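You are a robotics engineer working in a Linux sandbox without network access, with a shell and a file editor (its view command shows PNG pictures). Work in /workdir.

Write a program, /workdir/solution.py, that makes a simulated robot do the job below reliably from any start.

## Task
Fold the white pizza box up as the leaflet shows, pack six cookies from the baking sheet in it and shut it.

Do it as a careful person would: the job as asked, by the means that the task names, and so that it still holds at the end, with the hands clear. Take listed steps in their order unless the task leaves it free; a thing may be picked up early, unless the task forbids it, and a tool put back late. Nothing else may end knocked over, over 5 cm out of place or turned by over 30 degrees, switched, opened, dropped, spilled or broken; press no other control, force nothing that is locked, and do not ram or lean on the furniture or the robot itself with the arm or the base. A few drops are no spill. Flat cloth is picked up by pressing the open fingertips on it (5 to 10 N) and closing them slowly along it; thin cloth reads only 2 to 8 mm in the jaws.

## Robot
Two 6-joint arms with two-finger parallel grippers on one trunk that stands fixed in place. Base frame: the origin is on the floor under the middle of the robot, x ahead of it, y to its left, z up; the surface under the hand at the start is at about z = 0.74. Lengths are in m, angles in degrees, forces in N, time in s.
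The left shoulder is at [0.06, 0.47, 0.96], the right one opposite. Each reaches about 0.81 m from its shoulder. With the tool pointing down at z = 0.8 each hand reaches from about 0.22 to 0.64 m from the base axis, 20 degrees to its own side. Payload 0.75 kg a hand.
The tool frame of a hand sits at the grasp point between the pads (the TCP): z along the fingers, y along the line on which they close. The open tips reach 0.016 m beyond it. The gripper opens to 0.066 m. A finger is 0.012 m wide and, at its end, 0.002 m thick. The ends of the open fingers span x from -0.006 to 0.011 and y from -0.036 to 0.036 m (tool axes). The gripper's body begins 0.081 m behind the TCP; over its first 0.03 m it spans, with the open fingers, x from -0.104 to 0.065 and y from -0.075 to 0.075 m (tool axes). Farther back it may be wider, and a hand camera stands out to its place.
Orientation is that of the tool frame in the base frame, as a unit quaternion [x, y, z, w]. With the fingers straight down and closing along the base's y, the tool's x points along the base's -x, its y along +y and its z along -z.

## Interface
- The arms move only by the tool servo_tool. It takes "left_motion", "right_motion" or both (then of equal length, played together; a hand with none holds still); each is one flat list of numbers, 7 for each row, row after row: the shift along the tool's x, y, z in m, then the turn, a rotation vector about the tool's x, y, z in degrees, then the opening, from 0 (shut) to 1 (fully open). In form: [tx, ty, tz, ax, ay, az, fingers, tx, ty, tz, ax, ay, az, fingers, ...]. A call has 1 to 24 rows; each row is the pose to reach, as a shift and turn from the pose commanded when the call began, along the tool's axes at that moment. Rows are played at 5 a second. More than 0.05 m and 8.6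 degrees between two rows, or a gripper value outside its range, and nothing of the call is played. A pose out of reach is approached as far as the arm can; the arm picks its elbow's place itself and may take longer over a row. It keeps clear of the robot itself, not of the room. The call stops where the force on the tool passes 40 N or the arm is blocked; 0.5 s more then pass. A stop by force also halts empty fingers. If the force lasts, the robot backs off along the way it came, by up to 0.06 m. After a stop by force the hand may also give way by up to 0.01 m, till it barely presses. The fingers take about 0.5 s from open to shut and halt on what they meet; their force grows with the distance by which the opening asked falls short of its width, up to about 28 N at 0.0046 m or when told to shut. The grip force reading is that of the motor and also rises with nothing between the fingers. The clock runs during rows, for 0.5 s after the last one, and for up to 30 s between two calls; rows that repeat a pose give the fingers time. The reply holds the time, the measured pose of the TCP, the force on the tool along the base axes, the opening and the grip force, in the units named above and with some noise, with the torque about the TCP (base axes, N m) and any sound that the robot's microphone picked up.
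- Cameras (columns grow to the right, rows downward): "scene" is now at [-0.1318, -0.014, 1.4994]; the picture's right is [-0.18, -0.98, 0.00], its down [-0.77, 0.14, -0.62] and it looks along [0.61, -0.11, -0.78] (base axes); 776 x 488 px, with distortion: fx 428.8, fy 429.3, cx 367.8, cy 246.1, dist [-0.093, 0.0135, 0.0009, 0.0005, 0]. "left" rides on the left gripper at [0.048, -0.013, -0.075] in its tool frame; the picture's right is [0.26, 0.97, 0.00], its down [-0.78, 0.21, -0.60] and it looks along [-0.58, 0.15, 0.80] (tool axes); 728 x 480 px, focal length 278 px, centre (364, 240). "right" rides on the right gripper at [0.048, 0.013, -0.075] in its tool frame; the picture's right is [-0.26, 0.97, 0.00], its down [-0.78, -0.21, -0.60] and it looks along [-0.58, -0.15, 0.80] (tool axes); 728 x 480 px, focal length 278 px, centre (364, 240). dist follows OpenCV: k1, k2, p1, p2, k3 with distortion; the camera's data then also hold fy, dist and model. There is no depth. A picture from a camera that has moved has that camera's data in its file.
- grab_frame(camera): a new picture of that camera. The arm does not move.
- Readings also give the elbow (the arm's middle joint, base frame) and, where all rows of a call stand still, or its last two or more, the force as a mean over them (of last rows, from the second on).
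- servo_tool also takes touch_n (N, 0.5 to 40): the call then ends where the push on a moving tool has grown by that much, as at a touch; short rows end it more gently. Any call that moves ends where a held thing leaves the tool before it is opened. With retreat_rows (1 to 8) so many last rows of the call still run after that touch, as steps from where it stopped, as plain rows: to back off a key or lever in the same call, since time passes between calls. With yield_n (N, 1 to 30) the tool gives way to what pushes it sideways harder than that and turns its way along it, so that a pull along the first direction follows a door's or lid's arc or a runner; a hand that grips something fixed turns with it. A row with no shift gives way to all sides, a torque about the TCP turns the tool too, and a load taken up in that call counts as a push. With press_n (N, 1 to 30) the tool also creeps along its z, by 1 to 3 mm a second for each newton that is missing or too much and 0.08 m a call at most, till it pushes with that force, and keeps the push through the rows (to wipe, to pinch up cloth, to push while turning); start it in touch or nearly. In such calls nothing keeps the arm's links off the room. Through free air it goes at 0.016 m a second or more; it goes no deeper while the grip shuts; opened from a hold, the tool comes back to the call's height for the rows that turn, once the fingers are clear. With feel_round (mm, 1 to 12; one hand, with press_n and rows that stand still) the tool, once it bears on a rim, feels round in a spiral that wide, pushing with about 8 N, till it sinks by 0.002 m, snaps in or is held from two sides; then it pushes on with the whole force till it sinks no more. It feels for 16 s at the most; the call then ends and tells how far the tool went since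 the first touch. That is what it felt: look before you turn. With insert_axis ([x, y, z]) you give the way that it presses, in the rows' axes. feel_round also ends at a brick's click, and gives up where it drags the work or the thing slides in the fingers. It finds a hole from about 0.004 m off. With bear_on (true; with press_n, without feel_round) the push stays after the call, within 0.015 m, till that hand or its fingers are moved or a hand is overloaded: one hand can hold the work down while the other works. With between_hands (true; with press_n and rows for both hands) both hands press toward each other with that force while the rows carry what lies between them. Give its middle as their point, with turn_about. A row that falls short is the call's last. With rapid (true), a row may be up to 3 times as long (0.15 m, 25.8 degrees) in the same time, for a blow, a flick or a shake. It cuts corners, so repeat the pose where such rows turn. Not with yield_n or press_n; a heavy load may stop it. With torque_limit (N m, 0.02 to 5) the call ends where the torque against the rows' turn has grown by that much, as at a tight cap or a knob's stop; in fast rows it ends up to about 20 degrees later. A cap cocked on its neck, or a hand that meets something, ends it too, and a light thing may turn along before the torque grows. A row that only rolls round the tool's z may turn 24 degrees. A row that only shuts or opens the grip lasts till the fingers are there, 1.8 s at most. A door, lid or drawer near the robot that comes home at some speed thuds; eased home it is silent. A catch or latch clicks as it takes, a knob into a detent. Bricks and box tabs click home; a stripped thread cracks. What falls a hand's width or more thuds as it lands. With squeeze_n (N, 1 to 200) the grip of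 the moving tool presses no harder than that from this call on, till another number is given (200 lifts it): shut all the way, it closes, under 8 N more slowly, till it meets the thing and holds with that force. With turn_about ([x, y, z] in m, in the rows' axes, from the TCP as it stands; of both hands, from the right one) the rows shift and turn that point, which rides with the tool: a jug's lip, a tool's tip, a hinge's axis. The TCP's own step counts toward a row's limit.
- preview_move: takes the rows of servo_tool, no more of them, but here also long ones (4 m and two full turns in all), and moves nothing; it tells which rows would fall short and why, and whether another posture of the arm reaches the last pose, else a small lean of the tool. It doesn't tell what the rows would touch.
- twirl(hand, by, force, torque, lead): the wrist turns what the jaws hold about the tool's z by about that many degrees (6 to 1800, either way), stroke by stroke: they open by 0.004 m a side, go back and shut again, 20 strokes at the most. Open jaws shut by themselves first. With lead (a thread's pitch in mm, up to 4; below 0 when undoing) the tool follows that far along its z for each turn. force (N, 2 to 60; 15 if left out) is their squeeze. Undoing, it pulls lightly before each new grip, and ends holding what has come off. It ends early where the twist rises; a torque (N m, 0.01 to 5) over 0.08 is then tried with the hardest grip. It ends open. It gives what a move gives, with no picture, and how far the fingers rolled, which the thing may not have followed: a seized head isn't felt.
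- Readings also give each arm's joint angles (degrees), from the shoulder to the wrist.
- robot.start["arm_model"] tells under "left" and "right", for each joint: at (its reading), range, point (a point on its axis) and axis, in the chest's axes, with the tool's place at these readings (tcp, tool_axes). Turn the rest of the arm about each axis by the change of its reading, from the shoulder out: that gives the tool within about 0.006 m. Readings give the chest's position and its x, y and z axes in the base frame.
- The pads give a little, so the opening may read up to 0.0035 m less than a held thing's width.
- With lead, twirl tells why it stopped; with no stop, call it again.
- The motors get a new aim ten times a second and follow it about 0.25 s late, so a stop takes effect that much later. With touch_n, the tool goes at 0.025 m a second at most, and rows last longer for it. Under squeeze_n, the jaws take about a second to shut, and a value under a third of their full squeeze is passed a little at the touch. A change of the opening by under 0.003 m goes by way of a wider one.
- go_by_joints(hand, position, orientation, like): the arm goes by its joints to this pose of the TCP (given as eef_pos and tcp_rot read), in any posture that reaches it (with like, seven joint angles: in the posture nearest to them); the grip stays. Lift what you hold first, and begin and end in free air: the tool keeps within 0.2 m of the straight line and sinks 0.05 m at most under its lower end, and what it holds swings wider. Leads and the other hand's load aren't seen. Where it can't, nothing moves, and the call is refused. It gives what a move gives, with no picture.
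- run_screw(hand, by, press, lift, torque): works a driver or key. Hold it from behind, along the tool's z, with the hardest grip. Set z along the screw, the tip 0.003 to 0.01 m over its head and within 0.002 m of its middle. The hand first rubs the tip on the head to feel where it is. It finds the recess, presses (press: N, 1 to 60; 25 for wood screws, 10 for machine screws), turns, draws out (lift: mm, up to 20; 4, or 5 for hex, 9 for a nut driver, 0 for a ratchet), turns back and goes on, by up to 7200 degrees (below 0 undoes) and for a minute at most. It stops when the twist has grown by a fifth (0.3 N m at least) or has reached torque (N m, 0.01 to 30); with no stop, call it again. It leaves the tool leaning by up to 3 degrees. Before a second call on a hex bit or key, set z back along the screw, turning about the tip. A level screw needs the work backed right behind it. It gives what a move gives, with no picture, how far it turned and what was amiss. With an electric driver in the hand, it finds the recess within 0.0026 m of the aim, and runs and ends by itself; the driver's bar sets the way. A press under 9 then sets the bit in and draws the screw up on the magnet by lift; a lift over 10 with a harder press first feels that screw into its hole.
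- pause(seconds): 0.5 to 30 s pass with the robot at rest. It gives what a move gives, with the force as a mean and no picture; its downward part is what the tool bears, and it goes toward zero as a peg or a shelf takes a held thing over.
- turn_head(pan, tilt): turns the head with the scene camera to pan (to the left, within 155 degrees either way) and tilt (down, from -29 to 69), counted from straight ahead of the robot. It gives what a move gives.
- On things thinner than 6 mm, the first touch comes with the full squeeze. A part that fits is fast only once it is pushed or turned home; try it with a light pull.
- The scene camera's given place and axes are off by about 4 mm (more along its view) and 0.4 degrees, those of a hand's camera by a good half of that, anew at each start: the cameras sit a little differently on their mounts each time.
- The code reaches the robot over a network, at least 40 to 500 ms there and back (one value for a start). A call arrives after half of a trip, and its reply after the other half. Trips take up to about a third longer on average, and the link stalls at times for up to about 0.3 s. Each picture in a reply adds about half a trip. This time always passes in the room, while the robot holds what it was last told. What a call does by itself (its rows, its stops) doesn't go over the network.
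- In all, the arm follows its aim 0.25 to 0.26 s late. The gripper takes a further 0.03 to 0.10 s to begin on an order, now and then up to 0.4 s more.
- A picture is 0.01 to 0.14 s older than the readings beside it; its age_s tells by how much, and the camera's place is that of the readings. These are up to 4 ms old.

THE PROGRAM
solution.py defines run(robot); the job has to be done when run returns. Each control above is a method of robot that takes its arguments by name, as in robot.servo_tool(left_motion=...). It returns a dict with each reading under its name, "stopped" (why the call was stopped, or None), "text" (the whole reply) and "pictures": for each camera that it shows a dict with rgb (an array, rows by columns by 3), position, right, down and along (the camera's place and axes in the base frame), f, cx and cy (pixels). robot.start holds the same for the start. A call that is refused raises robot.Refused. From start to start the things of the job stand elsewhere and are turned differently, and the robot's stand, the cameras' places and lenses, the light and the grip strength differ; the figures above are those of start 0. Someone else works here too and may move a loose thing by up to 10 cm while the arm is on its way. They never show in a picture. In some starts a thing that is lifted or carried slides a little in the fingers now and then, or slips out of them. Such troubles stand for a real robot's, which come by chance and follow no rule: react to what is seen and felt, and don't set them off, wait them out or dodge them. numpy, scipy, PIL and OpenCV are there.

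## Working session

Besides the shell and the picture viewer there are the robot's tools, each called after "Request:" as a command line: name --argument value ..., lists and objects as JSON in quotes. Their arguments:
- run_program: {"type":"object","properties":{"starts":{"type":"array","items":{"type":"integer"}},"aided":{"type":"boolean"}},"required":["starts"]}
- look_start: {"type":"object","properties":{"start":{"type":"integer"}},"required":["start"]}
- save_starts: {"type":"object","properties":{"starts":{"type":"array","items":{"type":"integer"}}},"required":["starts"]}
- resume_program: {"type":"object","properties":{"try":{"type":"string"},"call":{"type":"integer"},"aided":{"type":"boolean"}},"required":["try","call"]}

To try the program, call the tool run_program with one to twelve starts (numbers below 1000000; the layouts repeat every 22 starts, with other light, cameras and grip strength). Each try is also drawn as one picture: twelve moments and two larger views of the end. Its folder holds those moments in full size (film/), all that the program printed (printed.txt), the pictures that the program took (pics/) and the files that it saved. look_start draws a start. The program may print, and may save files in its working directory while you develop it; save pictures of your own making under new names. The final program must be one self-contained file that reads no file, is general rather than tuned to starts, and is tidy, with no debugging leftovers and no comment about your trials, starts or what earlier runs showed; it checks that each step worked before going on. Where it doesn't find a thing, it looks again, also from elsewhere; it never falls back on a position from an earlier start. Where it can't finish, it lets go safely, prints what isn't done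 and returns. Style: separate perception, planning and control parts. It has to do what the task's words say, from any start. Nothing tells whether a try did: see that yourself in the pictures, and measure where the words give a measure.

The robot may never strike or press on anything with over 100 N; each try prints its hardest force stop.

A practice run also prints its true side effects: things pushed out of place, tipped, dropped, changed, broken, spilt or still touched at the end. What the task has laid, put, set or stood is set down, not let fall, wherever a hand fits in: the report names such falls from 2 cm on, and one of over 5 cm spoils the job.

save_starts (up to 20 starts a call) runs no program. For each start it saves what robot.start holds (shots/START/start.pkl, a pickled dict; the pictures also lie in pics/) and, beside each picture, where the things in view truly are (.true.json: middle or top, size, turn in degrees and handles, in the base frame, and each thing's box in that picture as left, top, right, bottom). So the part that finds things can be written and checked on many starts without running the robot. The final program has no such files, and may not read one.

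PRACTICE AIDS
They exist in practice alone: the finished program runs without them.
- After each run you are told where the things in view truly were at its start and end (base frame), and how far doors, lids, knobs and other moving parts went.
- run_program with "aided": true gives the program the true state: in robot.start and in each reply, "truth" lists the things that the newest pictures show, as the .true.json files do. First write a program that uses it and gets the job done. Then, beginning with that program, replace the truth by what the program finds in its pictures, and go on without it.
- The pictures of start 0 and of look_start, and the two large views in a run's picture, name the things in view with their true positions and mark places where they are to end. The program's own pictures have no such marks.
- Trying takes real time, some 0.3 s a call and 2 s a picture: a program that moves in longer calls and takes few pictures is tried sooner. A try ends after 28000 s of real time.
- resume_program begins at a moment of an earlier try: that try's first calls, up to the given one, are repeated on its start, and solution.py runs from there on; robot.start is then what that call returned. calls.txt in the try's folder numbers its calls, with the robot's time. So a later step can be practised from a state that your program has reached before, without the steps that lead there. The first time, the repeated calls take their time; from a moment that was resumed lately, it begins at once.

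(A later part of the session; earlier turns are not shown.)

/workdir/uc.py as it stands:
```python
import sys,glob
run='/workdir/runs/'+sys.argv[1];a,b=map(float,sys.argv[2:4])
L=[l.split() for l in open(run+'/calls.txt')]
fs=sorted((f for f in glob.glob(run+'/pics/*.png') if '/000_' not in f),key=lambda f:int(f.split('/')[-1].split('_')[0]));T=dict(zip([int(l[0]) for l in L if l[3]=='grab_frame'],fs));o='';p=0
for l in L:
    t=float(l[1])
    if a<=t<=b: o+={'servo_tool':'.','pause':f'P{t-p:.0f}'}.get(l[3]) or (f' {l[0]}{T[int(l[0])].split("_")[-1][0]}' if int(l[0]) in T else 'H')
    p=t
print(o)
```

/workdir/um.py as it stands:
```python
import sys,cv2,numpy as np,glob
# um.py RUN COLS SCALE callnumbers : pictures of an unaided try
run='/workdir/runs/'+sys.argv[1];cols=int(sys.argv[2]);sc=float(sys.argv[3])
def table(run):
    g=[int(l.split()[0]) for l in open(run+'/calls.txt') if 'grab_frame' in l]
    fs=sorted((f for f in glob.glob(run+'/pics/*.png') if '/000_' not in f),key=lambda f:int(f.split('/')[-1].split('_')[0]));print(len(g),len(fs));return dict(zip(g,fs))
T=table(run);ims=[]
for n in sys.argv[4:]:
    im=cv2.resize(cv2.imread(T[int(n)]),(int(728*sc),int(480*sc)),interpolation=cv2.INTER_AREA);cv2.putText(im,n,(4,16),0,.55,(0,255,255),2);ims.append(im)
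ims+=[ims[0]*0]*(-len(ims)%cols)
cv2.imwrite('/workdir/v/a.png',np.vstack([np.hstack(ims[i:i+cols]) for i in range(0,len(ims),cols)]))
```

View /workdir/v/a.png

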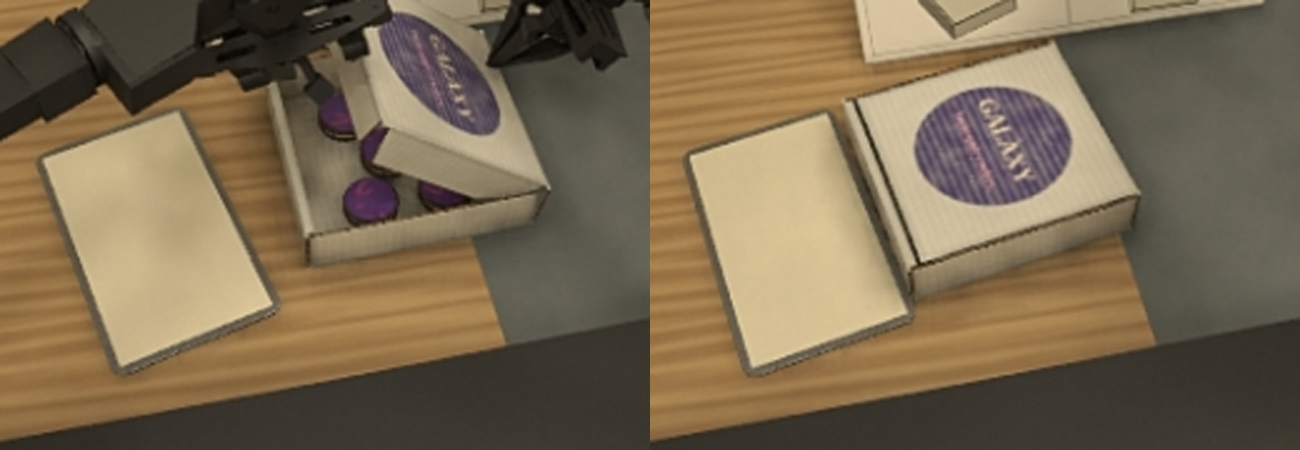

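Request:
run_program --starts '[770,772,776,777,780,781,783,784,787,788]'

```text
start 770: the program ran to its end; ended at 1309 s after 742 calls; force stops 1, the hardest at 49 N; side effects: none; picture: runs/081_start770/film.png
truly, at the start (base frame, m): white pizza box middle [0.443, -0.223, 0.741], turned -161.0 degrees; cookie middle [0.407, 0.16, 0.753], turned -161.0 degrees; white pizza box inside top [0.443, -0.225, 0.743], turned -161.0 degrees; cookie middle [0.338, 0.068, 0.753], turned 149.0 degrees; cookie middle [0.489, 0.172, 0.753], turned -61.0 degrees; cookie middle [0.501, 0.093, 0.753], turned -11.0 degrees; cookie middle [0.419, 0.081, 0.753], turned -111.0 degrees; cookie middle [0.326, 0.148, 0.753], turned 99.0 degrees; white pizza box right front ear middle [0.288, -0.142, 0.741], turned to -0.0 degrees (shut 90.0, open 0.0); white pizza box front wall middle [0.402, -0.104, 0.741], turned to -0.0 degrees (shut 90.0, open 0.0); white pizza box wall top middle [0.393, -0.078, 0.741], turned to -0.0 degrees (shut 90.0, open 0.0); baking sheet middle [0.413, 0.12, 0.742], turned -81.0 degrees; white pizza box inner wall middle [0.385, -0.053, 0.741], turned to 0.0 degrees (shut 90.0, open 0.0); white pizza box right side middle [0.329, -0.262, 0.741], turned to 0.0 degrees (shut 90.0, open 0.0); white pizza box left front ear middle [0.516, -0.064, 0.741], turned to -0.0 degrees (shut 90.0, open 0.0); stand pillar middle [0.566, 0.302, 0.789], turned -90.0 degrees
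truly, at the end (base frame, m): white pizza box middle [0.453, -0.079, 0.741], turned -178.0 degrees; pink ice cream ball middle [0.576, 0.39, 0.771], turned -20.0 degrees; stand pillar middle [0.566, 0.302, 0.789], turned -90.0 degrees; purple t-shirt middle [0.389, -0.757, 0.771]; white pizza box back wall middle [0.457, -0.181, 0.766], turned to 87.3 degrees (shut 90.0, open 0.0); stand pillar middle [0.618, 0.302, 0.789], turned -90.0 degrees; purple ice cream ball middle [0.646, 0.39, 0.771], turned 120.0 degrees; white pizza box right lid wing middle [0.362, -0.085, 0.774], turned to 91.9 degrees (shut 90.0, open 0.0); white pizza box right side middle [0.357, -0.082, 0.766], turned to 89.7 degrees (shut 90.0, open 0.0)
truly, parts that move: white pizza box right front ear turns from 90 (shut) to 0 (open) degrees: -0 at the start, -4.8 to 139.1 on the way, 89.6 at the end; white pizza box front wall turns from 90 (shut) to 0 (open) degrees: -0 at the start, -0.1 to 90.6 on the way, 89.4 at the end; white pizza box wall top turns from 90 (shut) to 0 (open) degrees: -0 at the start, -0 to 97.3 on the way, 93.9 at the end; white pizza box inner wall turns from 90 (shut) to 0 (open) degrees: 0 at the start, 0 to 110.9 on the way, 85.2 at the end; white pizza box right side turns from 90 (shut) to 0 (open) degrees: 0 at the start, 0 to 137.7 on the way, 89.7 at the end; white pizza box left front ear turns from 90 (shut) to 0 (open) degrees: -0 at the start, -4.4 to 142.7 on the way, 89.6 at the end; white pizza box left side turns from 90 (shut) to 0 (open) degrees: 0 at the start, 0 to 137.5 on the way, 89.9 at the end; white pizza box right back ear turns from 90 (shut) to 0 (open) degrees: 0 at the start, -0.9 to 162.3 on the way, 90 at the end
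packing six cookies: the cookie is not where it was
Done: the box is folded, packed with six cookies and shut.

start 772: the program ran to its end; ended at 1580 s after 792 calls; force stops 2, the hardest at 40 N; side effects: none; picture: runs/081_start772/film.png
truly, at the start (base frame, m): white pizza box middle [0.307, -0.201, 0.741], turned 152.0 degrees; cookie middle [0.506, 0.218, 0.753], turned -34.0 degrees; white pizza box inside top [0.307, -0.202, 0.743], turned 152.0 degrees; cookie middle [0.425, 0.21, 0.753], turned 66.0 degrees; cookie middle [0.515, 0.139, 0.753], turned -84.0 degrees; cookie middle [0.433, 0.13, 0.753], turned 16.0 degrees; cookie middle [0.343, 0.201, 0.753], turned 166.0 degrees; cookie middle [0.352, 0.122, 0.753], turned 116.0 degrees; white pizza box wall top middle [0.38, -0.066, 0.741], turned to -0.0 degrees (shut 90.0, open 0.0); white pizza box front wall middle [0.367, -0.09, 0.741], turned to -0.0 degrees (shut 90.0, open 0.0); white pizza box inner wall middle [0.393, -0.042, 0.741], turned to 0.0 degrees (shut 90.0, open 0.0); white pizza box right front ear middle [0.261, -0.031, 0.741], turned to 0.0 degrees (shut 90.0, open 0.0); white pizza box left front ear middle [0.474, -0.145, 0.741], turned to -0.0 degrees (shut 90.0, open 0.0); white pizza box right side middle [0.201, -0.144, 0.741], turned to 0.0 degrees (shut 90.0, open 0.0); baking sheet middle [0.429, 0.17, 0.742], turned 96.0 degrees; white pizza box left side middle [0.414, -0.258, 0.741], turned to 0.0 degrees (shut 90.0, open 0.0)
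truly, at the end (base frame, m): stand pillar middle [0.466, 0.352, 0.789], turned -90.0 degrees; pink ice cream ball middle [0.476, 0.44, 0.771], turned -20.0 degrees; stand pillar middle [0.518, 0.352, 0.789], turned -90.0 degrees; purple t-shirt middle [0.289, -0.707, 0.771]; purple ice cream ball middle [0.546, 0.44, 0.771], turned 120.0 degrees; wafer roll middle [0.566, 0.352, 0.783], turned -90.0 degrees; wafer roll middle [0.602, 0.352, 0.783], turned -90.0 degrees; blue ice cream ball middle [0.616, 0.44, 0.771], turned -90.0 degrees; topping board middle [0.601, 0.4, 0.755], turned -90.0 degrees; baking sheet middle [0.429, 0.17, 0.742], turned 96.0 degrees; wafer roll middle [0.638, 0.352, 0.783], turned -90.0 degrees; white pizza box back wall middle [0.453, -0.124, 0.766], turned to 87.4 degrees (shut 90.0, open 0.0); checked dishcloth middle [0.551, -0.7, 0.742]; cone stand base middle [0.566, 0.705, 0.749], turned -90.0 degrees
truly, parts that move: white pizza box wall top turns from 90 (shut) to 0 (open) degrees: -0 at the start, -0 to 94.4 on the way, 93.4 at the end; white pizza box front wall turns from 90 (shut) to 0 (open) degrees: -0 at the start, -0.1 to 90.6 on the way, 89.4 at the end; white pizza box inner wall turns from 90 (shut) to 0 (open) degrees: 0 at the start, 0 to 110.2 on the way, 85.7 at the end; white pizza box right front ear turns from 90 (shut) to 0 (open) degrees: 0 at the start, -3 to 149.1 on the way, 89.6 at the end; white pizza box left front ear turns from 90 (shut) to 0 (open) degrees: -0 at the start, -3.6 to 144.6 on the way, 89.6 at the end; white pizza box right side turns from 90 (shut) to 0 (open) degrees: 0 at the start, 0 to 136.5 on the way, 89.7 at the end; white pizza box left side turns from 90 (shut) to 0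 (open) degrees: 0 at the start, 0 to 137 on the way, 90.5 at the end; white pizza box left lid wing turns from 90 (shut) to 0 (open) degrees: 0 at the start, 0 to 165.3 on the way, 96.2 at the end
packing six cookies: the cookie is not where it was
Done: the box is folded, packed with six cookies and shut.

start 776: the program ran to its end; ended at 1597 s after 866 calls; force stops 3, the hardest at 43 N; side effects: cookie sheet was pushed out of place; picture: runs/081_start776/film.png
truly, at the start (base frame, m): white pizza box middle [0.374, -0.221, 0.741], turned 175.0 degrees; cookie middle [0.397, 0.12, 0.753], turned -47.0 degrees; white pizza box inside top [0.374, -0.223, 0.743], turned 175.0 degrees; cookie middle [0.32, 0.142, 0.753], turned -97.0 degrees; cookie middle [0.343, 0.221, 0.753], turned 3.0 degrees; cookie middle [0.297, 0.064, 0.753], turned 163.0 degrees; cookie middle [0.373, 0.041, 0.753], turned -147.0 degrees; cookie middle [0.42, 0.198, 0.753], turned 53.0 degrees; white pizza box front wall middle [0.386, -0.096, 0.741], turned to -0.0 degrees (shut 90.0, open 0.0); white pizza box wall top middle [0.388, -0.068, 0.741], turned to -0.0 degrees (shut 90.0, open 0.0); white pizza box inner wall middle [0.391, -0.042, 0.741], turned to 0.0 degrees (shut 90.0, open 0.0); white pizza box left side middle [0.495, -0.232, 0.741], turned to 0.0 degrees (shut 90.0, open 0.0); white pizza box right side middle [0.254, -0.21, 0.741], turned to 0.0 degrees (shut 90.0, open 0.0); white pizza box left front ear middle [0.506, -0.105, 0.741], turned to -0.0 degrees (shut 90.0, open 0.0); white pizza box right front ear middle [0.266, -0.083, 0.741], turned to -0.0 degrees (shut 90.0, open 0.0); baking sheet middle [0.358, 0.131, 0.742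], turned -17.0 degrees
truly, at the end (base frame, m): white pizza box middle [0.378, -0.085, 0.741], turned -139.0 degrees; cookie middle [0.456, -0.085, 0.752], turned 163.0 degrees; white pizza box inside top [0.38, -0.086, 0.743], turned -139.0 degrees; cookie middle [0.363, -0.147, 0.752], turned -127.0 degrees; cookie middle [0.425, -0.137, 0.752], turned -38.0 degrees; cookie middle [0.387, -0.091, 0.752], turned -88.0 degrees; cookie middle [0.409, -0.028, 0.752], turned 40.0 degrees; cookie middle [0.322, -0.091, 0.752], turned -41.0 degrees; white pizza box right lid wing middle [0.418, -0.269, 0.872], turned to 90.1 degrees (shut 90.0, open 0.0); white pizza box lid flap middle [0.515, -0.24, 0.958], turned to 80.4 degrees (shut 90.0, open 0.0); white pizza box lid middle [0.497, -0.22, 0.86], turned to 21.6 degrees (shut 90.0, open 0.0); pink ice cream ball middle [0.526, 0.34, 0.771], turned -20.0 degrees; white pizza box right back ear middle [0.388, -0.203, 0.766], turned to 97.0 degrees (shut 90.0, open 0.0); stand pillar middle [0.516, 0.252, 0.789], turned -90.0 degrees; baking sheet middle [0.335, 0.179, 0.742], turned -22.0 degrees; white pizza box right side middle [0.306, -0.149, 0.766], turned to 89.5 degrees (shut 90.0, open 0.0)
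truly, parts that move: white pizza box front wall turns from 90 (shut) to 0 (open) degrees: -0 at the start, -0.3 to 90.6 on the way, 89.4 at the end; white pizza box wall top turns from 90 (shut) to 0 (open) degrees: -0 at the start, -0 to 94.9 on the way, 88.1 at the end; white pizza box inner wall turns from 90 (shut) to 0 (open) degrees: 0 at the start, 0 to 110.8 on the way, 90.8 at the end; white pizza box left side turns from 90 (shut) to 0 (open) degrees: 0 at the start, 0 to 137.5 on the way, 89 at the end; white pizza box right side turns from 90 (shut) to 0 (open) degrees: 0 at the start, 0 to 137.5 on the way, 89.5 at the end; white pizza box left front ear turns from 90 (shut) to 0 (open) degrees: -0 at the start, -4.5 to 148.7 on the way, 90 at the end; white pizza box right front ear turns from 90 (shut) to 0 (open) degrees: -0 at the start, -4.5 to 148.7 on the way, 89.9 at the end; white pizza box back wall turns from 90 (shut) to 0 (open) degrees: -0 at the start, -1.3 to 90.9 on the way, 78.5 at the end
folding the left wing up: it has bent no farther
folding the left wing up: it has bent no farther
packing six cookies: the cookie is not where it was
shutting the lid: the wings did not go inside the tray
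shutting the lid: the wings did not go inside the tray
shutting the lid: the wings did not go inside the tray
shutting the lid: the wings did not go inside the tray
Gave up at: shutting the lid. Not done: shutting the lid.

start 777: the program ran to its end; ended at 1634 s after 825 calls; force stops 1, the hardest at 40 N; side effects: none; picture: runs/081_start777/film.png
truly, at the start (base frame, m): white pizza box middle [0.468, -0.193, 0.741], turned 178.0 degrees; cookie middle [0.363, 0.145, 0.753], turned 140.0 degrees; white pizza box inside top [0.467, -0.194, 0.743], turned 178.0 degrees; cookie middle [0.446, 0.225, 0.753], turned -170.0 degrees; cookie middle [0.527, 0.145, 0.753], turned -20.0 degrees; cookie middle [0.528, 0.225, 0.753], turned -70.0 degrees; cookie middle [0.364, 0.225, 0.753], turned 90.0 degrees; cookie middle [0.445, 0.145, 0.753], turned -120.0 degrees; white pizza box right front ear middle [0.351, -0.061, 0.741], turned to -0.0 degrees (shut 90.0, open 0.0); baking sheet middle [0.445, 0.185, 0.742], turned -90.0 degrees; white pizza box right side middle [0.347, -0.188, 0.741], turned to 0.0 degrees (shut 90.0, open 0.0); stand pillar middle [0.616, 0.302, 0.789], turned -90.0 degrees; white pizza box front wall middle [0.472, -0.067, 0.741], turned to -0.0 degrees (shut 90.0, open 0.0); white pizza box wall top middle [0.473, -0.039, 0.741], turned to -0.0 degrees (shut 90.0, open 0.0); white pizza box inner wall middle [0.474, -0.013, 0.741], turned to 0.0 degrees (shut 90.0, open 0.0); pink ice cream ball middle [0.626, 0.39, 0.771], turned -20.0 degrees
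truly, at the end (base frame, m): white pizza box middle [0.465, -0.086, 0.741], turned -177.0 degrees; cookie middle [0.409, -0.049, 0.752], turned -141.0 degrees; white pizza box right back ear middle [0.401, -0.189, 0.766], turned to 89.6 degrees (shut 90.0, open 0.0); purple t-shirt middle [0.439, -0.757, 0.771]; white pizza box back wall middle [0.471, -0.189, 0.766], turned to 87.6 degrees (shut 90.0, open 0.0); baking sheet middle [0.446, 0.185, 0.742], turned -90.0 degrees; pink ice cream ball middle [0.626, 0.39, 0.771], turned -20.0 degrees; stand pillar middle [0.616, 0.302, 0.789], turned -90.0 degrees; white pizza box right lid wing middle [0.374, -0.096, 0.767], turned to 91.6 degrees (shut 90.0, open 0.0); white pizza box right side middle [0.369, -0.092, 0.766], turned to 89.6 degrees (shut 90.0, open 0.0)
truly, parts that move: white pizza box right front ear turns from 90 (shut) to 0 (open) degrees: -0 at the start, -4.9 to 147.5 on the way, 89.6 at the end; white pizza box right side turns from 90 (shut) to 0 (open) degrees: 0 at the start, 0 to 137.8 on the way, 89.6 at the end; white pizza box front wall turns from 90 (shut) to 0 (open) degrees: -0 at the start, -0.4 to 90.6 on the way, 89.4 at the end; white pizza box wall top turns from 90 (shut) to 0 (open) degrees: -0 at the start, -0 to 94.3 on the way, 93.9 at the end; white pizza box inner wall turns from 90 (shut) to 0 (open) degrees: 0 at the start, 0 to 110.8 on the way, 85.3 at the end; white pizza box right back ear turns from 90 (shut) to 0 (open) degrees: 0 at the start, -5.1 to 162.7 on the way, 89.6 at the end; white pizza box right lid wing turns from 90 (shut) to 0 (open) degrees: 0 at the start, 0 to 165.5 on the way, 91.6 at the end; white pizza box lid turns from 90 (shut) to 0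 (open) degrees: 0 at the start, -1.2 to 94.3 on the way, 94.2 at the end
folding the left wing up: it has bent no farther
shutting the lid: stopped in row 9 (left hand): the force on the tool passed its limit at 40 N (the readings are from after the stop); the commanded pose is now the measured one
Done: the box is folded, packed with six cookies and shut.

start 780: the program ran to its end; ended at 1512 s after 889 calls; force stops 3, the hardest at 44 N; side effects: none; picture: runs/081_start780/film.png
truly, at the start (base frame, m): white pizza box middle [0.413, -0.247, 0.741], turned 149.0 degrees; cookie middle [0.528, 0.15, 0.753], turned -70.0 degrees; white pizza box inside top [0.412, -0.248, 0.743], turned 149.0 degrees; cookie middle [0.446, 0.07, 0.753], turned -120.0 degrees; cookie middle [0.364, 0.15, 0.753], turned 90.0 degrees; cookie middle [0.364, 0.07, 0.753], turned 140.0 degrees; cookie middle [0.446, 0.15, 0.753], turned -170.0 degrees; cookie middle [0.528, 0.07, 0.753], turned -20.0 degrees; white pizza box right side middle [0.31, -0.185, 0.741], turned to 0.0 degrees (shut 90.0, open 0.0); white pizza box right front ear middle [0.375, -0.076, 0.741], turned to 0.0 degrees (shut 90.0, open 0.0); baking sheet middle [0.446, 0.11, 0.742], turned -90.0 degrees; white pizza box right back ear middle [0.246, -0.293, 0.741], turned to 0.0 degrees (shut 90.0, open 0.0); white pizza box front wall middle [0.478, -0.139, 0.741], turned to -0.0 degrees (shut 90.0, open 0.0); white pizza box wall top middle [0.492, -0.115, 0.741], turned to -0.0 degrees (shut 90.0, open 0.0); white pizza box back wall middle [0.349, -0.355, 0.741], turned to -0.0 degrees (shut 90.0, open 0.0); white pizza box inner wall middle [0.505, -0.092, 0.741],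 turned to 0.0 degrees (shut 90.0, open 0.0)
truly, at the end (base frame, m): pink ice cream ball middle [0.576, 0.39, 0.771], turned -20.0 degrees; white pizza box back wall middle [0.451, -0.196, 0.766], turned to 87.4 degrees (shut 90.0, open 0.0); stand pillar middle [0.566, 0.302, 0.789], turned -90.0 degrees; purple t-shirt middle [0.389, -0.757, 0.771]; stand pillar middle [0.618, 0.302, 0.789], turned -90.0 degrees; white pizza box right lid wing middle [0.357, -0.099, 0.77], turned to 90.4 degrees (shut 90.0, open 0.0); purple ice cream ball middle [0.646, 0.39, 0.771], turned 120.0 degrees; white pizza box right side middle [0.352, -0.095, 0.766], turned to 89.6 degrees (shut 90.0, open 0.0); white pizza box lid middle [0.449, -0.1, 0.789], turned to 93.0 degrees (shut 90.0, open 0.0)
truly, parts that move: white pizza box right side turns from 90 (shut) to 0 (open) degrees: 0 at the start, -0.1 to 137.5 on the way, 89.6 at the end; white pizza box right front ear turns from 90 (shut) to 0 (open) degrees: 0 at the start, -4.5 to 147.4 on the way, 89.6 at the end; white pizza box right back ear turns from 90 (shut) to 0 (open) degrees: 0 at the start, -1 to 163.4 on the way, 90 at the end; white pizza box front wall turns from 90 (shut) to 0 (open) degrees: -0 at the start, -0.2 to 90.6 on the way, 89.4 at the end; white pizza box wall top turns from 90 (shut) to 0 (open) degrees: -0 at the start, -0 to 95.5 on the way, 93.9 at the end; white pizza box back wall turns from 90 (shut) to 0 (open) degrees: -0 at the start, -0.9 to 90.5 on the way, 87.4 at the end; white pizza box inner wall turns from 90 (shut) to 0 (open) degrees: 0 at the start, 0 to 110.2 on the way, 85.3 at the end; white pizza box lid turns from 90 (shut) to 0 (open) degrees: -0 at the start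, -1.3 to 93.2 on the way, 93 at the end
folding the left wing up: it has bent no farther
packing six cookies: the cookie is not where it was
Done: the box is folded, packed with six cookies and shut.

start 781: the program ran to its end; ended at 1393 s after 778 calls; force stops 1, the hardest at 40 N; side effects: none; picture: runs/081_start781/film.png
truly, at the start (base frame, m): white pizza box middle [0.446, -0.249, 0.741], turned -168.0 degrees; cookie middle [0.39, 0.085, 0.753], turned 157.0 degrees; white pizza box inside top [0.446, -0.251, 0.743], turned -168.0 degrees; cookie middle [0.381, 0.166, 0.753], turned 57.0 degrees; cookie middle [0.46, 0.176, 0.753], turned 7.0 degrees; cookie middle [0.47, 0.094, 0.753], turned 107.0 degrees; cookie middle [0.4, 0.003, 0.753], turned -103.0 degrees; cookie middle [0.48, 0.013, 0.753], turned -153.0 degrees; baking sheet middle [0.43, 0.09, 0.742], turned -173.0 degrees; white pizza box right side middle [0.328, -0.274, 0.741], turned to 0.0 degrees (shut 90.0, open 0.0); white pizza box right front ear middle [0.302, -0.149, 0.741], turned to -0.0 degrees (shut 90.0, open 0.0); white pizza box front wall middle [0.42, -0.126, 0.741], turned to -0.0 degrees (shut 90.0, open 0.0); white pizza box wall top middle [0.415, -0.099, 0.741], turned to -0.0 degrees (shut 90.0, open 0.0); white pizza box inner wall middle [0.409, -0.073, 0.741], turned to 0.0 degrees (shut 90.0, open 0.0); white pizza box right back ear middle [0.354, -0.396, 0.741], turned to 0.0 degrees (shut 90.0, open 0.0); white pizza box back wall middle [0.472, -0.372, 0.741], turned to -0.0 degrees (shut 90.0, open 0.0)
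truly, at the end (base frame, m): white pizza box back wall middle [0.416, -0.313, 0.766], turned to 87.5 degrees (shut 90.0, open 0.0); white pizza box right lid wing middle [0.325, -0.213, 0.769], turned to 90.6 degrees (shut 90.0, open 0.0); white pizza box right side middle [0.32, -0.209, 0.766], turned to 89.6 degrees (shut 90.0, open 0.0); white pizza box lid middle [0.417, -0.217, 0.788], turned to 93.3 degrees (shut 90.0, open 0.0); white pizza box left side middle [0.513, -0.211, 0.766], turned to 90.0 degrees (shut 90.0, open 0.0); white pizza box wall top middle [0.417, -0.112, 0.789], turned to 93.7 degrees (shut 90.0, open 0.0); pink ice cream ball middle [0.626, 0.34, 0.771], turned -20.0 degrees; white pizza box lid flap middle [0.417, -0.12, 0.767], turned to 86.4 degrees (shut 90.0, open 0.0); white pizza box front wall middle [0.418, -0.108, 0.766], turned to 89.4 degrees (shut 90.0, open 0.0); stand pillar middle [0.616, 0.252, 0.789], turned -90.0 degrees; purple t-shirt middle [0.439, -0.807, 0.771]
truly, parts that move: white pizza box right side turns from 90 (shut) to 0 (open) degrees: 0 at the start, 0 to 136.5 on the way, 89.6 at the end; white pizza box right front ear turns from 90 (shut) to 0 (open) degrees: -0 at the start, -2.9 to 147.9 on the way, 90.8 at the end; white pizza box front wall turns from 90 (shut) to 0 (open) degrees: -0 at the start, -0.2 to 90.6 on the way, 89.4 at the end; white pizza box wall top turns from 90 (shut) to 0 (open) degrees: -0 at the start, -0.3 to 97.6 on the way, 93.7 at the end; white pizza box inner wall turns from 90 (shut) to 0 (open) degrees: 0 at the start, 0 to 110.8 on the way, 85.4 at the end; white pizza box right back ear turns from 90 (shut) to 0 (open) degrees: 0 at the start, -1.1 to 162.5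 on the way, 90 at the end; white pizza box back wall turns from 90 (shut) to 0 (open) degrees: -0 at the start, -1.1 to 90.5 on the way, 87.5 at the end; white pizza box left side turns from 90 (shut) to 0 (open) degrees: 0 at the start, 0 to 136.5 on the way, 90 at the end
folding the left wing up: it has bent no farther
packing six cookies: the cookie is not where it was
Done: the box is folded, packed with six cookies and shut.

start 783: the program ran to its end; ended at 1441 s after 727 calls; force stops 0; side effects: none; picture: runs/081_start783/film.png
truly, at the start (base frame, m): white pizza box middle [0.357, -0.199, 0.741], turned -148.0 degrees; cookie middle [0.478, 0.12, 0.753], turned -20.0 degrees; white pizza box inside top [0.357, -0.201, 0.743], turned -148.0 degrees; cookie middle [0.478, 0.2, 0.753], turned -70.0 degrees; cookie middle [0.396, 0.2, 0.753], turned -170.0 degrees; cookie middle [0.314, 0.12, 0.753], turned 140.0 degrees; cookie middle [0.314, 0.2, 0.753], turned 90.0 degrees; cookie middle [0.396, 0.12, 0.753], turned -120.0 degrees; white pizza box front wall middle [0.29, -0.092, 0.741], turned to -0.0 degrees (shut 90.0, open 0.0); white pizza box wall top middle [0.276, -0.069, 0.741], turned to 0.0 degrees (shut 90.0, open 0.0); baking sheet middle [0.396, 0.16, 0.742], turned -90.0 degrees; white pizza box left front ear middle [0.392, -0.027, 0.741], turned to -0.0 degrees (shut 90.0, open 0.0); white pizza box inner wall middle [0.262, -0.046, 0.741], turned to 0.0 degrees (shut 90.0, open 0.0); white pizza box left side middle [0.459, -0.135, 0.741], turned to 0.0 degrees (shut 90.0, open 0.0); white pizza box right side middle [0.254, -0.263, 0.741], turned to 0.0 degrees (shut 90.0, open 0.0); stand pillar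 middle [0.516, 0.352, 0.789], turned -90.0 degrees
truly, at the end (base frame, m): stand pillar middle [0.516, 0.352, 0.789], turned -90.0 degrees; pink ice cream ball middle [0.526, 0.44, 0.771], turned -20.0 degrees; purple t-shirt middle [0.339, -0.707, 0.771]; stand pillar middle [0.568, 0.352, 0.789], turned -90.0 degrees; purple ice cream ball middle [0.596, 0.44, 0.771], turned 120.0 degrees; wafer roll middle [0.616, 0.352, 0.783], turned -90.0 degrees; baking sheet middle [0.396, 0.161, 0.742], turned -90.0 degrees; white pizza box back wall middle [0.444, -0.148, 0.766], turned to 88.0 degrees (shut 90.0, open 0.0); wafer roll middle [0.652, 0.352, 0.783], turned -90.0 degrees; blue ice cream ball middle [0.666, 0.44, 0.771], turned -90.0 degrees; topping board middle [0.651, 0.4, 0.755], turned -90.0 degrees
truly, parts that move: white pizza box front wall turns from 90 (shut) to 0 (open) degrees: -0 at the start, -0.1 to 90.6 on the way, 89.4 at the end; white pizza box wall top turns from 90 (shut) to 0 (open) degrees: 0 at the start, 0 to 97.3 on the way, 92.8 at the end; white pizza box left front ear turns from 90 (shut) to 0 (open) degrees: -0 at the start, -4.3 to 146.4 on the way, 89.6 at the end; white pizza box inner wall turns from 90 (shut) to 0 (open) degrees: 0 at the start, 0 to 110.2 on the way, 86.4 at the end; white pizza box left side turns from 90 (shut) to 0 (open) degrees: 0 at the start, 0 to 137.4 on the way, 89.5 at the end; white pizza box right side turns from 90 (shut) to 0 (open) degrees: 0 at the start, 0 to 137.5 on the way, 89.5 at the end; white pizza box right back ear turns from 90 (shut) to 0 (open) degrees: 0 at the start, -1 to 162.8 on the way, 89.4 at the end; white pizza box right lid wing turns from 90 (shut) to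 0 (open) degrees: 0 at the start, 0 to 161.8 on the way, 90.4 at the end
Done: the box is folded, packed with six cookies and shut.

start 784: the program ran to its end; ended at 1380 s after 717 calls; force stops 0; side effects: none; picture: runs/081_start784/film.png
truly, at the start (base frame, m): white pizza box middle [0.366, -0.183, 0.741], turned 149.0 degrees; cookie middle [0.462, 0.171, 0.753], turned -24.0 degrees; white pizza box inside top [0.365, -0.185, 0.743], turned 149.0 degrees; cookie middle [0.304, 0.261, 0.753], turned 86.0 degrees; cookie middle [0.467, 0.25, 0.753], turned -74.0 degrees; cookie middle [0.38, 0.176, 0.753], turned -124.0 degrees; cookie middle [0.299, 0.182, 0.753], turned 136.0 degrees; cookie middle [0.386, 0.256, 0.753], turned -174.0 degrees; stand pillar middle [0.516, 0.352, 0.789], turned -90.0 degrees; baking sheet middle [0.383, 0.216, 0.742], turned -94.0 degrees; stand pillar middle [0.568, 0.352, 0.789], turned -90.0 degrees; white pizza box right side middle [0.263, -0.12, 0.741], turned to 0.0 degrees (shut 90.0, open 0.0); white pizza box right front ear middle [0.33, -0.012, 0.741], turned to 0.0 degrees (shut 90.0, open 0.0); pink ice cream ball middle [0.526, 0.44, 0.771], turned -20.0 degrees; white pizza box front wall middle [0.431, -0.076, 0.741], turned to -0.0 degrees (shut 90.0, open 0.0); wafer roll middle [0.616, 0.352, 0.783], turned -90.0 degrees
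truly, at the end (base frame, m): stand pillar middle [0.516, 0.352, 0.789], turned -90.0 degrees; pink ice cream ball middle [0.526, 0.44, 0.771], turned -20.0 degrees; purple t-shirt middle [0.339, -0.707, 0.771]; stand pillar middle [0.568, 0.352, 0.789], turned -90.0 degrees; baking sheet middle [0.383, 0.216, 0.742], turned -94.0 degrees; purple ice cream ball middle [0.596, 0.44, 0.771], turned 120.0 degrees; wafer roll middle [0.616, 0.352, 0.783], turned -90.0 degrees; white pizza box back wall middle [0.445, -0.145, 0.766], turned to 87.4 degrees (shut 90.0, open 0.0); wafer roll middle [0.652, 0.352, 0.783], turned -90.0 degrees; blue ice cream ball middle [0.666, 0.44, 0.771], turned -90.0 degrees
truly, parts that move: white pizza box right side turns from 90 (shut) to 0 (open) degrees: 0 at the start, 0 to 137 on the way, 89.6 at the end; white pizza box right front ear turns from 90 (shut) to 0 (open) degrees: 0 at the start, -3.7 to 147.8 on the way, 89.6 at the end; white pizza box front wall turns from 90 (shut) to 0 (open) degrees: -0 at the start, -0.1 to 90.8 on the way, 89.4 at the end; white pizza box wall top turns from 90 (shut) to 0 (open) degrees: -0 at the start, -0 to 94.8 on the way, 93.9 at the end; white pizza box right back ear turns from 90 (shut) to 0 (open) degrees: 0 at the start, -3.9 to 161.7 on the way, 90 at the end; white pizza box inner wall turns from 90 (shut) to 0 (open) degrees: 0 at the start, -0.1 to 110.9 on the way, 85.3 at the end; white pizza box left lid wing turns from 90 (shut) to 0 (open) degrees: 0 at the start, 0 to 162.6 on the way, 94.5 at the end; white pizza box lid turns from 90 (shut) to 0 (open) degrees: -0 at the start, -1.3 to 92.6 on the way, 92.6 at the end
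packing six cookies: the cookie is not where it was
Done: the box is folded, packed with six cookies and shut.

start 787: the program ran to its end; ended at 1292 s after 703 calls; force stops 0; side effects: none; picture: runs/081_start787/film.png
truly, at the start (base frame, m): white pizza box middle [0.361, -0.142, 0.741], turned 168.0 degrees; cookie middle [0.332, 0.128, 0.753], turned 124.0 degrees; white pizza box inside top [0.361, -0.144, 0.743], turned 168.0 degrees; cookie middle [0.392, 0.225, 0.753], turned 74.0 degrees; cookie middle [0.313, 0.205, 0.753], turned 174.0 degrees; cookie middle [0.491, 0.167, 0.753], turned -76.0 degrees; cookie middle [0.472, 0.245, 0.753], turned -26.0 degrees; cookie middle [0.411, 0.147, 0.753], turned 24.0 degrees; stand pillar middle [0.466, 0.352, 0.789], turned -90.0 degrees; stand pillar middle [0.518, 0.352, 0.789], turned -90.0 degrees; white pizza box front wall middle [0.386, -0.019, 0.741], turned to -0.0 degrees (shut 90.0, open 0.0); white pizza box right side middle [0.243, -0.118, 0.741], turned to 0.0 degrees (shut 90.0, open 0.0); white pizza box wall top middle [0.392, 0.008, 0.741], turned to -0.0 degrees (shut 90.0, open 0.0); white pizza box right front ear middle [0.269, 0.007, 0.741], turned to -0.0 degrees (shut 90.0, open 0.0); pink ice cream ball middle [0.476, 0.44, 0.771], turned -20.0 degrees; white pizza box inner wall middle [0.397, 0.035, 0.741], turned to 0.0 degrees (shut 90.0, open 0.0)
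truly, at the end (base frame, m): stand pillar middle [0.466, 0.352, 0.789], turned -90.0 degrees; pink ice cream ball middle [0.476, 0.44, 0.771], turned -20.0 degrees; stand pillar middle [0.518, 0.352, 0.789], turned -90.0 degrees; purple t-shirt middle [0.289, -0.707, 0.771]; purple ice cream ball middle [0.546, 0.44, 0.771], turned 120.0 degrees; wafer roll middle [0.566, 0.352, 0.783], turned -90.0 degrees; wafer roll middle [0.602, 0.352, 0.783], turned -90.0 degrees; baking sheet middle [0.402, 0.186, 0.742], turned 104.0 degrees; blue ice cream ball middle [0.616, 0.44, 0.771], turned -90.0 degrees; topping board middle [0.601, 0.4, 0.755], turned -90.0 degrees; wafer roll middle [0.638, 0.352, 0.783], turned -90.0 degrees; white pizza box back wall middle [0.424, -0.137, 0.766], turned to 87.4 degrees (shut 90.0, open 0.0); checked dishcloth middle [0.551, -0.7, 0.742]; cone stand base middle [0.566, 0.705, 0.749], turned -90.0 degrees; wafer roll middle [0.674, 0.352, 0.783], turned -90.0 degrees
truly, parts that move: white pizza box front wall turns from 90 (shut) to 0 (open) degrees: -0 at the start, -0.1 to 90.6 on the way, 89.4 at the end; white pizza box right side turns from 90 (shut) to 0 (open) degrees: 0 at the start, 0 to 138.6 on the way, 89.7 at the end; white pizza box wall top turns from 90 (shut) to 0 (open) degrees: -0 at the start, -0 to 97.4 on the way, 93.9 at the end; white pizza box right front ear turns from 90 (shut) to 0 (open) degrees: -0 at the start, -6.2 to 145.4 on the way, 89.6 at the end; white pizza box inner wall turns from 90 (shut) to 0 (open) degrees: 0 at the start, -0.1 to 110.1 on the way, 85.3 at the end; white pizza box left side turns from 90 (shut) to 0 (open) degrees: 0 at the start, 0 to 137.1 on the way, 90 at the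 end; white pizza box lid flap turns from 90 (shut) to 0 (open) degrees: 0 at the start, 0 to 124.8 on the way, 87.5 at the end; white pizza box lid turns from 90 (shut) to 0 (open) degrees: 0 at the start, -1.2 to 92.4 on the way, 91.9 at the end
Done: the box is folded, packed with six cookies and shut.

start 788: the program ran to its end; ended at 1477 s after 814 calls; force stops 3, the hardest at 40 N; side effects: none; picture: runs/081_start788/film.png
truly, at the start (base frame, m): white pizza box middle [0.31, -0.148, 0.741], turned 178.0 degrees; cookie middle [0.536, 0.124, 0.753], turned -96.0 degrees; white pizza box inside top [0.31, -0.15, 0.743], turned 178.0 degrees; cookie middle [0.463, 0.212, 0.753], turned 54.0 degrees; cookie middle [0.381, 0.22, 0.753], turned 154.0 degrees; cookie middle [0.544, 0.204, 0.753], turned -46.0 degrees; cookie middle [0.455, 0.133, 0.753], turned 4.0 degrees; cookie middle [0.373, 0.141, 0.753], turned 104.0 degrees; stand pillar middle [0.466, 0.352, 0.789], turned -90.0 degrees; stand pillar middle [0.518, 0.352, 0.789], turned -90.0 degrees; baking sheet middle [0.459, 0.172, 0.742], turned 84.0 degrees; white pizza box front wall middle [0.314, -0.022, 0.741], turned to -0.0 degrees (shut 90.0, open 0.0); white pizza box left side middle [0.431, -0.151, 0.741], turned to 0.0 degrees (shut 90.0, open 0.0); white pizza box wall top middle [0.314, 0.005, 0.741], turned to -0.0 degrees (shut 90.0, open 0.0); wafer roll middle [0.566, 0.352, 0.783], turned -90.0 degrees; white pizza box left front ear middle [0.434, -0.024, 0.741], turned to -0.0 degrees (shut 90.0, open 0.0)
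truly, at the end (base frame, m): stand pillar middle [0.466, 0.352, 0.789], turned -90.0 degrees; pink ice cream ball middle [0.476, 0.44, 0.771], turned -20.0 degrees; stand pillar middle [0.518, 0.352, 0.789], turned -90.0 degrees; purple ice cream ball middle [0.546, 0.44, 0.771], turned 120.0 degrees; purple t-shirt middle [0.289, -0.707, 0.771]; wafer roll middle [0.566, 0.352, 0.783], turned -90.0 degrees; wafer roll middle [0.602, 0.352, 0.783], turned -90.0 degrees; blue ice cream ball middle [0.616, 0.44, 0.771], turned -90.0 degrees; topping board middle [0.601, 0.4, 0.755], turned -90.0 degrees; white pizza box back wall middle [0.41, -0.143, 0.766], turned to 87.5 degrees (shut 90.0, open 0.0); wafer roll middle [0.638, 0.352, 0.783], turned -90.0 degrees; baking sheet middle [0.459, 0.172, 0.742], turned 84.0 degrees; checked dishcloth middle [0.551, -0.7, 0.742]; cone stand base middle [0.566, 0.705, 0.749], turned -90.0 degrees
truly, parts that move: white pizza box front wall turns from 90 (shut) to 0 (open) degrees: -0 at the start, -0.1 to 90.6 on the way, 89.4 at the end; white pizza box left side turns from 90 (shut) to 0 (open) degrees: 0 at the start, 0 to 137.7 on the way, 89.7 at the end; white pizza box wall top turns from 90 (shut) to 0 (open) degrees: -0 at the start, -0 to 97.4 on the way, 94.1 at the end; white pizza box left front ear turns from 90 (shut) to 0 (open) degrees: -0 at the start, -4.7 to 150.9 on the way, 89.6 at the end; white pizza box inner wall turns from 90 (shut) to 0 (open) degrees: 0 at the start, 0 to 110 on the way, 85 at the end; white pizza box lid flap turns from 90 (shut) to 0 (open) degrees: 0 at the start, 0 to 124.3 on the way, 86.7 at the end; white pizza box lid turns from 90 (shut) to 0 (open) degrees: 0 at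 the start, -1.2 to 93 on the way, 93 at the end; white pizza box right lid wing turns from 90 (shut) to 0 (open) degrees: 0 at the start, 0 to 162.8 on the way, 90.7 at the end
Done: the box is folded, packed with six cookies and shut.
```

```bash
cd /workdir; python3 uc.py 081_start776 1440 1700; ls runs/081_start776/film | tr '\n' ' '; sed -n '/^def anchor_poses/,/^def backstop_poses/p' src/d_planning.py; sed -n '/    def anchor(self, box)/,/    def backstop/p' src/d_planning.py; sed -n '/    def fold_lid_edges/,/    def lever_up/p' src/e_job.py
```

```text
.. 796s 797l......... 807s 808l........ 817s.. 820s 821l......... 831s 832l........ 841s.. 844s 845l.......... 856s 857l........ 866s
00_0s.png 01_542s.png 02_750s.png 03_905s.png 04_1069s.png 05_1147s.png 06_1244s.png 07_1308s.png 08_1413s.png 09_1522s.png 10_1552s.png 11_1597s.png def anchor_poses(box, option):
    """Hold the tray down by the front wall's rim."""
    lean, sideways, x = option
    pose = Pose(box.at(x, -99 + 5.5 * cos(lean), 49.7 + 5.5 * sin(lean)),
                box.axes @ rot_y(sideways) @ rot_x(lean) @ rot_z(-90) @ DOWN, 0)
    return [shifted(pose, UP * 0.02), pose._replace(press=10, lever=0)]


def on_lid(box, back, slope, x, reach, z):
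    return box.bent({"back": back, "lid": slope - back}).point("lid", x, 150 + reach, z)


def raise_lid_poses(box, option):
    """Pinch the near wing and swing the lid up."""
    lean, sense = option
    back, first = box.angles["back"], box.angles["back"] + box.angles["lid"]
    poses = [Pose(on_lid(box, back + (slope - first) * 0.75, slope, 92, 115, 27),
                  upright(box.axes @ rot_x(np.interp(slope, [0, 45, 100], [0, lean * 0.8, lean])), sense), 0)
             for slope in np.linspace(first, lean + 50, 9)]
    return [backed(poses[0], 0.029, opening=0.04), poses[0]._replace(opening=0.04)] + poses[1:]


def sweep_stages(box):
    """The back wall's angle, the lid's slope, and how far from its crease the lid is pushed (mm).

    A lid that has been bent before is pushed near its crease, or its wings would come down on the back ears.
    """
    back, lid = box.angles["back"], box.angles["lid"]
    if lid > 30:
        return [(angle, angle + min(72, lid + 0.3 * max(0, angle - back)), 12)
                for angle in np.linspace(back - 12, 89, 13)]
    return [(min(88, slope - lid), slope, np.interp(slope, [60, 125], [170, 105]))
            for slope in np.r_[np.linspace(back + lid - 5, 138, 10), 145, 152, 159]]


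def sweep_poses(box, option):
    """Push the half raised lid over the tray from behind, with the shut fingers, till it stands ajar."""
    lean, yaw = option
    axes, poses = box.axes @ rot_x(-lean) @ rot_z(yaw) @ DOWN, []
    for back, slope, reach in sweep_stages(box):
        behind = 1.5 + np.interp(slope, [90, 170], [5, 2]) + 22 * math.tan(math.radians(max(0, 115 - lean - slope)))
        poses.append(Pose(on_lid(box, back, slope, -40, reach, -behind), axes, 0))
    return [shifted(poses[0], box.axes @ vec(0, 0.03, 0.02))] + poses


def backstop_poses(box, option):
    def anchor(self, box):
        return self.choose(self.left, box, anchor_poses, list(itertools.product((35, 42), (0, 15), (0, 30))))

    def raise_lid(self, box, obstacle):
        options = list(itertools.product((45, 38, 30, 22), SENSES))
        return self.choose(self.right, box, raise_lid_poses, options, obstacle)

    def sweep(self, box):
        options = list(itertools.product((38, 30, 22, 15), (90, -90, 180, 0)))
        return self.choose(self.right, box, sweep_poses, options)

    def backstop(self, box, obstacle):
    def fold_lid_edges(self):
        for name, goal in (("left wing", 88), ("flap", 68), ("right wing", 88)):
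            self.fold_up(name, goal)

    def raising_cost(self, name, box):
        """After strokes that did nothing, the box is better set square to the robot.

        Strokes on the lid's flap make the box creep toward its front, so it needs room there.
        """
        cost = self.planner.overbend(box.bent({name: max(60, box.angles[name])}), name, quick=True).cost
        if box.angles[name] < 48:
            cost += self.planner.lever(box, name).cost + 0.2 * min(4, self.misses[name]) * abs(box.yaw - 180)
            if name == "flap":
                cost += self.planner.crowding(box.placed(*box.at(0, -30, 0)[:2], box.yaw))
        return cost

    def fold_up(self, name, goal):
        """Lever a panel off the table, then bend it far enough past upright to spring back to the goal."""
        def act():
            now = self.angle(name)
            if now >= 72 and self.bends[name] and "wing" in name:
                self.arrange(lambda box: self.planner.flatten(box, name).cost)
                self.flatten(name)
            else:
                self.arrange(functools.partial(self.raising_cost, name))
                plan = self.planner.overbend(self.box, name) if now >= 48 else None
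                if not plan or now < plan.option[1] - 17:
                    self.lever_up(name)
                    return
                self.overbend(plan, name)
            if not done() and self.angle(name) < now + 2:
                raise Setback("it has bent no farther")

        def done():
            return self.bends[name] and self.angle(name) >= goal - 2 * min(4, self.bends[name])

        self.persist(f"folding the {name} up", done, act, 36, lambda: [angles_between(name, 0, 110)])

    def lever_up(self, name):
```

```bash
cd /workdir; python3 uc.py 081_start776 1380 1500; cat uz.py | head -8; python3 - <<'EOF'
import glob,cv2,numpy as np
run='/workdir/runs/081_start776'
g=[int(l.split()[0]) for l in open(run+'/calls.txt') if 'grab_frame' in l]
fs=sorted((f for f in glob.glob(run+'/pics/*.png') if '/000_' not in f),key=lambda f:int(f.split('/')[-1].split('_')[0]));T=dict(zip(g,fs))
ks=[k for k in g if k<=808][-9:];ims=[]
for k in ks:
    im=cv2.imread(T[k])
    if 'scene' in T[k]: im=im[150:350,230:530]
    im=cv2.resize(im,(540,360),interpolation=cv2.INTER_CUBIC);cv2.putText(im,str(k),(4,16),0,.55,(0,255,255),2);ims.append(im)
cv2.imwrite('/workdir/v/a.png',np.vstack([np.hstack(ims[i:i+3]) for i in range(0,9,3)]))
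EOF
```

```text
. 773s........ 782s 783l......... 793s.. 796s 797l......... 807s 808l........ 817s.. 820s 821l.
import sys,cv2,numpy as np,glob
# uz.py RUN COLS x0,y0,x1,y1 callnumbers|fNN : like um.py, scene pictures cropped
run='/workdir/runs/'+sys.argv[1];cols=int(sys.argv[2]);x0,y0,x1,y1=map(int,sys.argv[3].split(','))
g=[int(l.split()[0]) for l in open(run+'/calls.txt') if 'grab_frame' in l]
fs=sorted((f for f in glob.glob(run+'/pics/*.png') if '/000_' not in f),key=lambda f:int(f.split('/')[-1].split('_')[0]));T=dict(zip(g[::-1],fs[::-1]));ims=[]
W=1600//cols;H=W*2//3
for n in sys.argv[4:]:
    f=glob.glob(f'{run}/film/{n[1:]}_*')[0] if n[0]=='f' else T[int(n)];im=cv2.imread(f)
```

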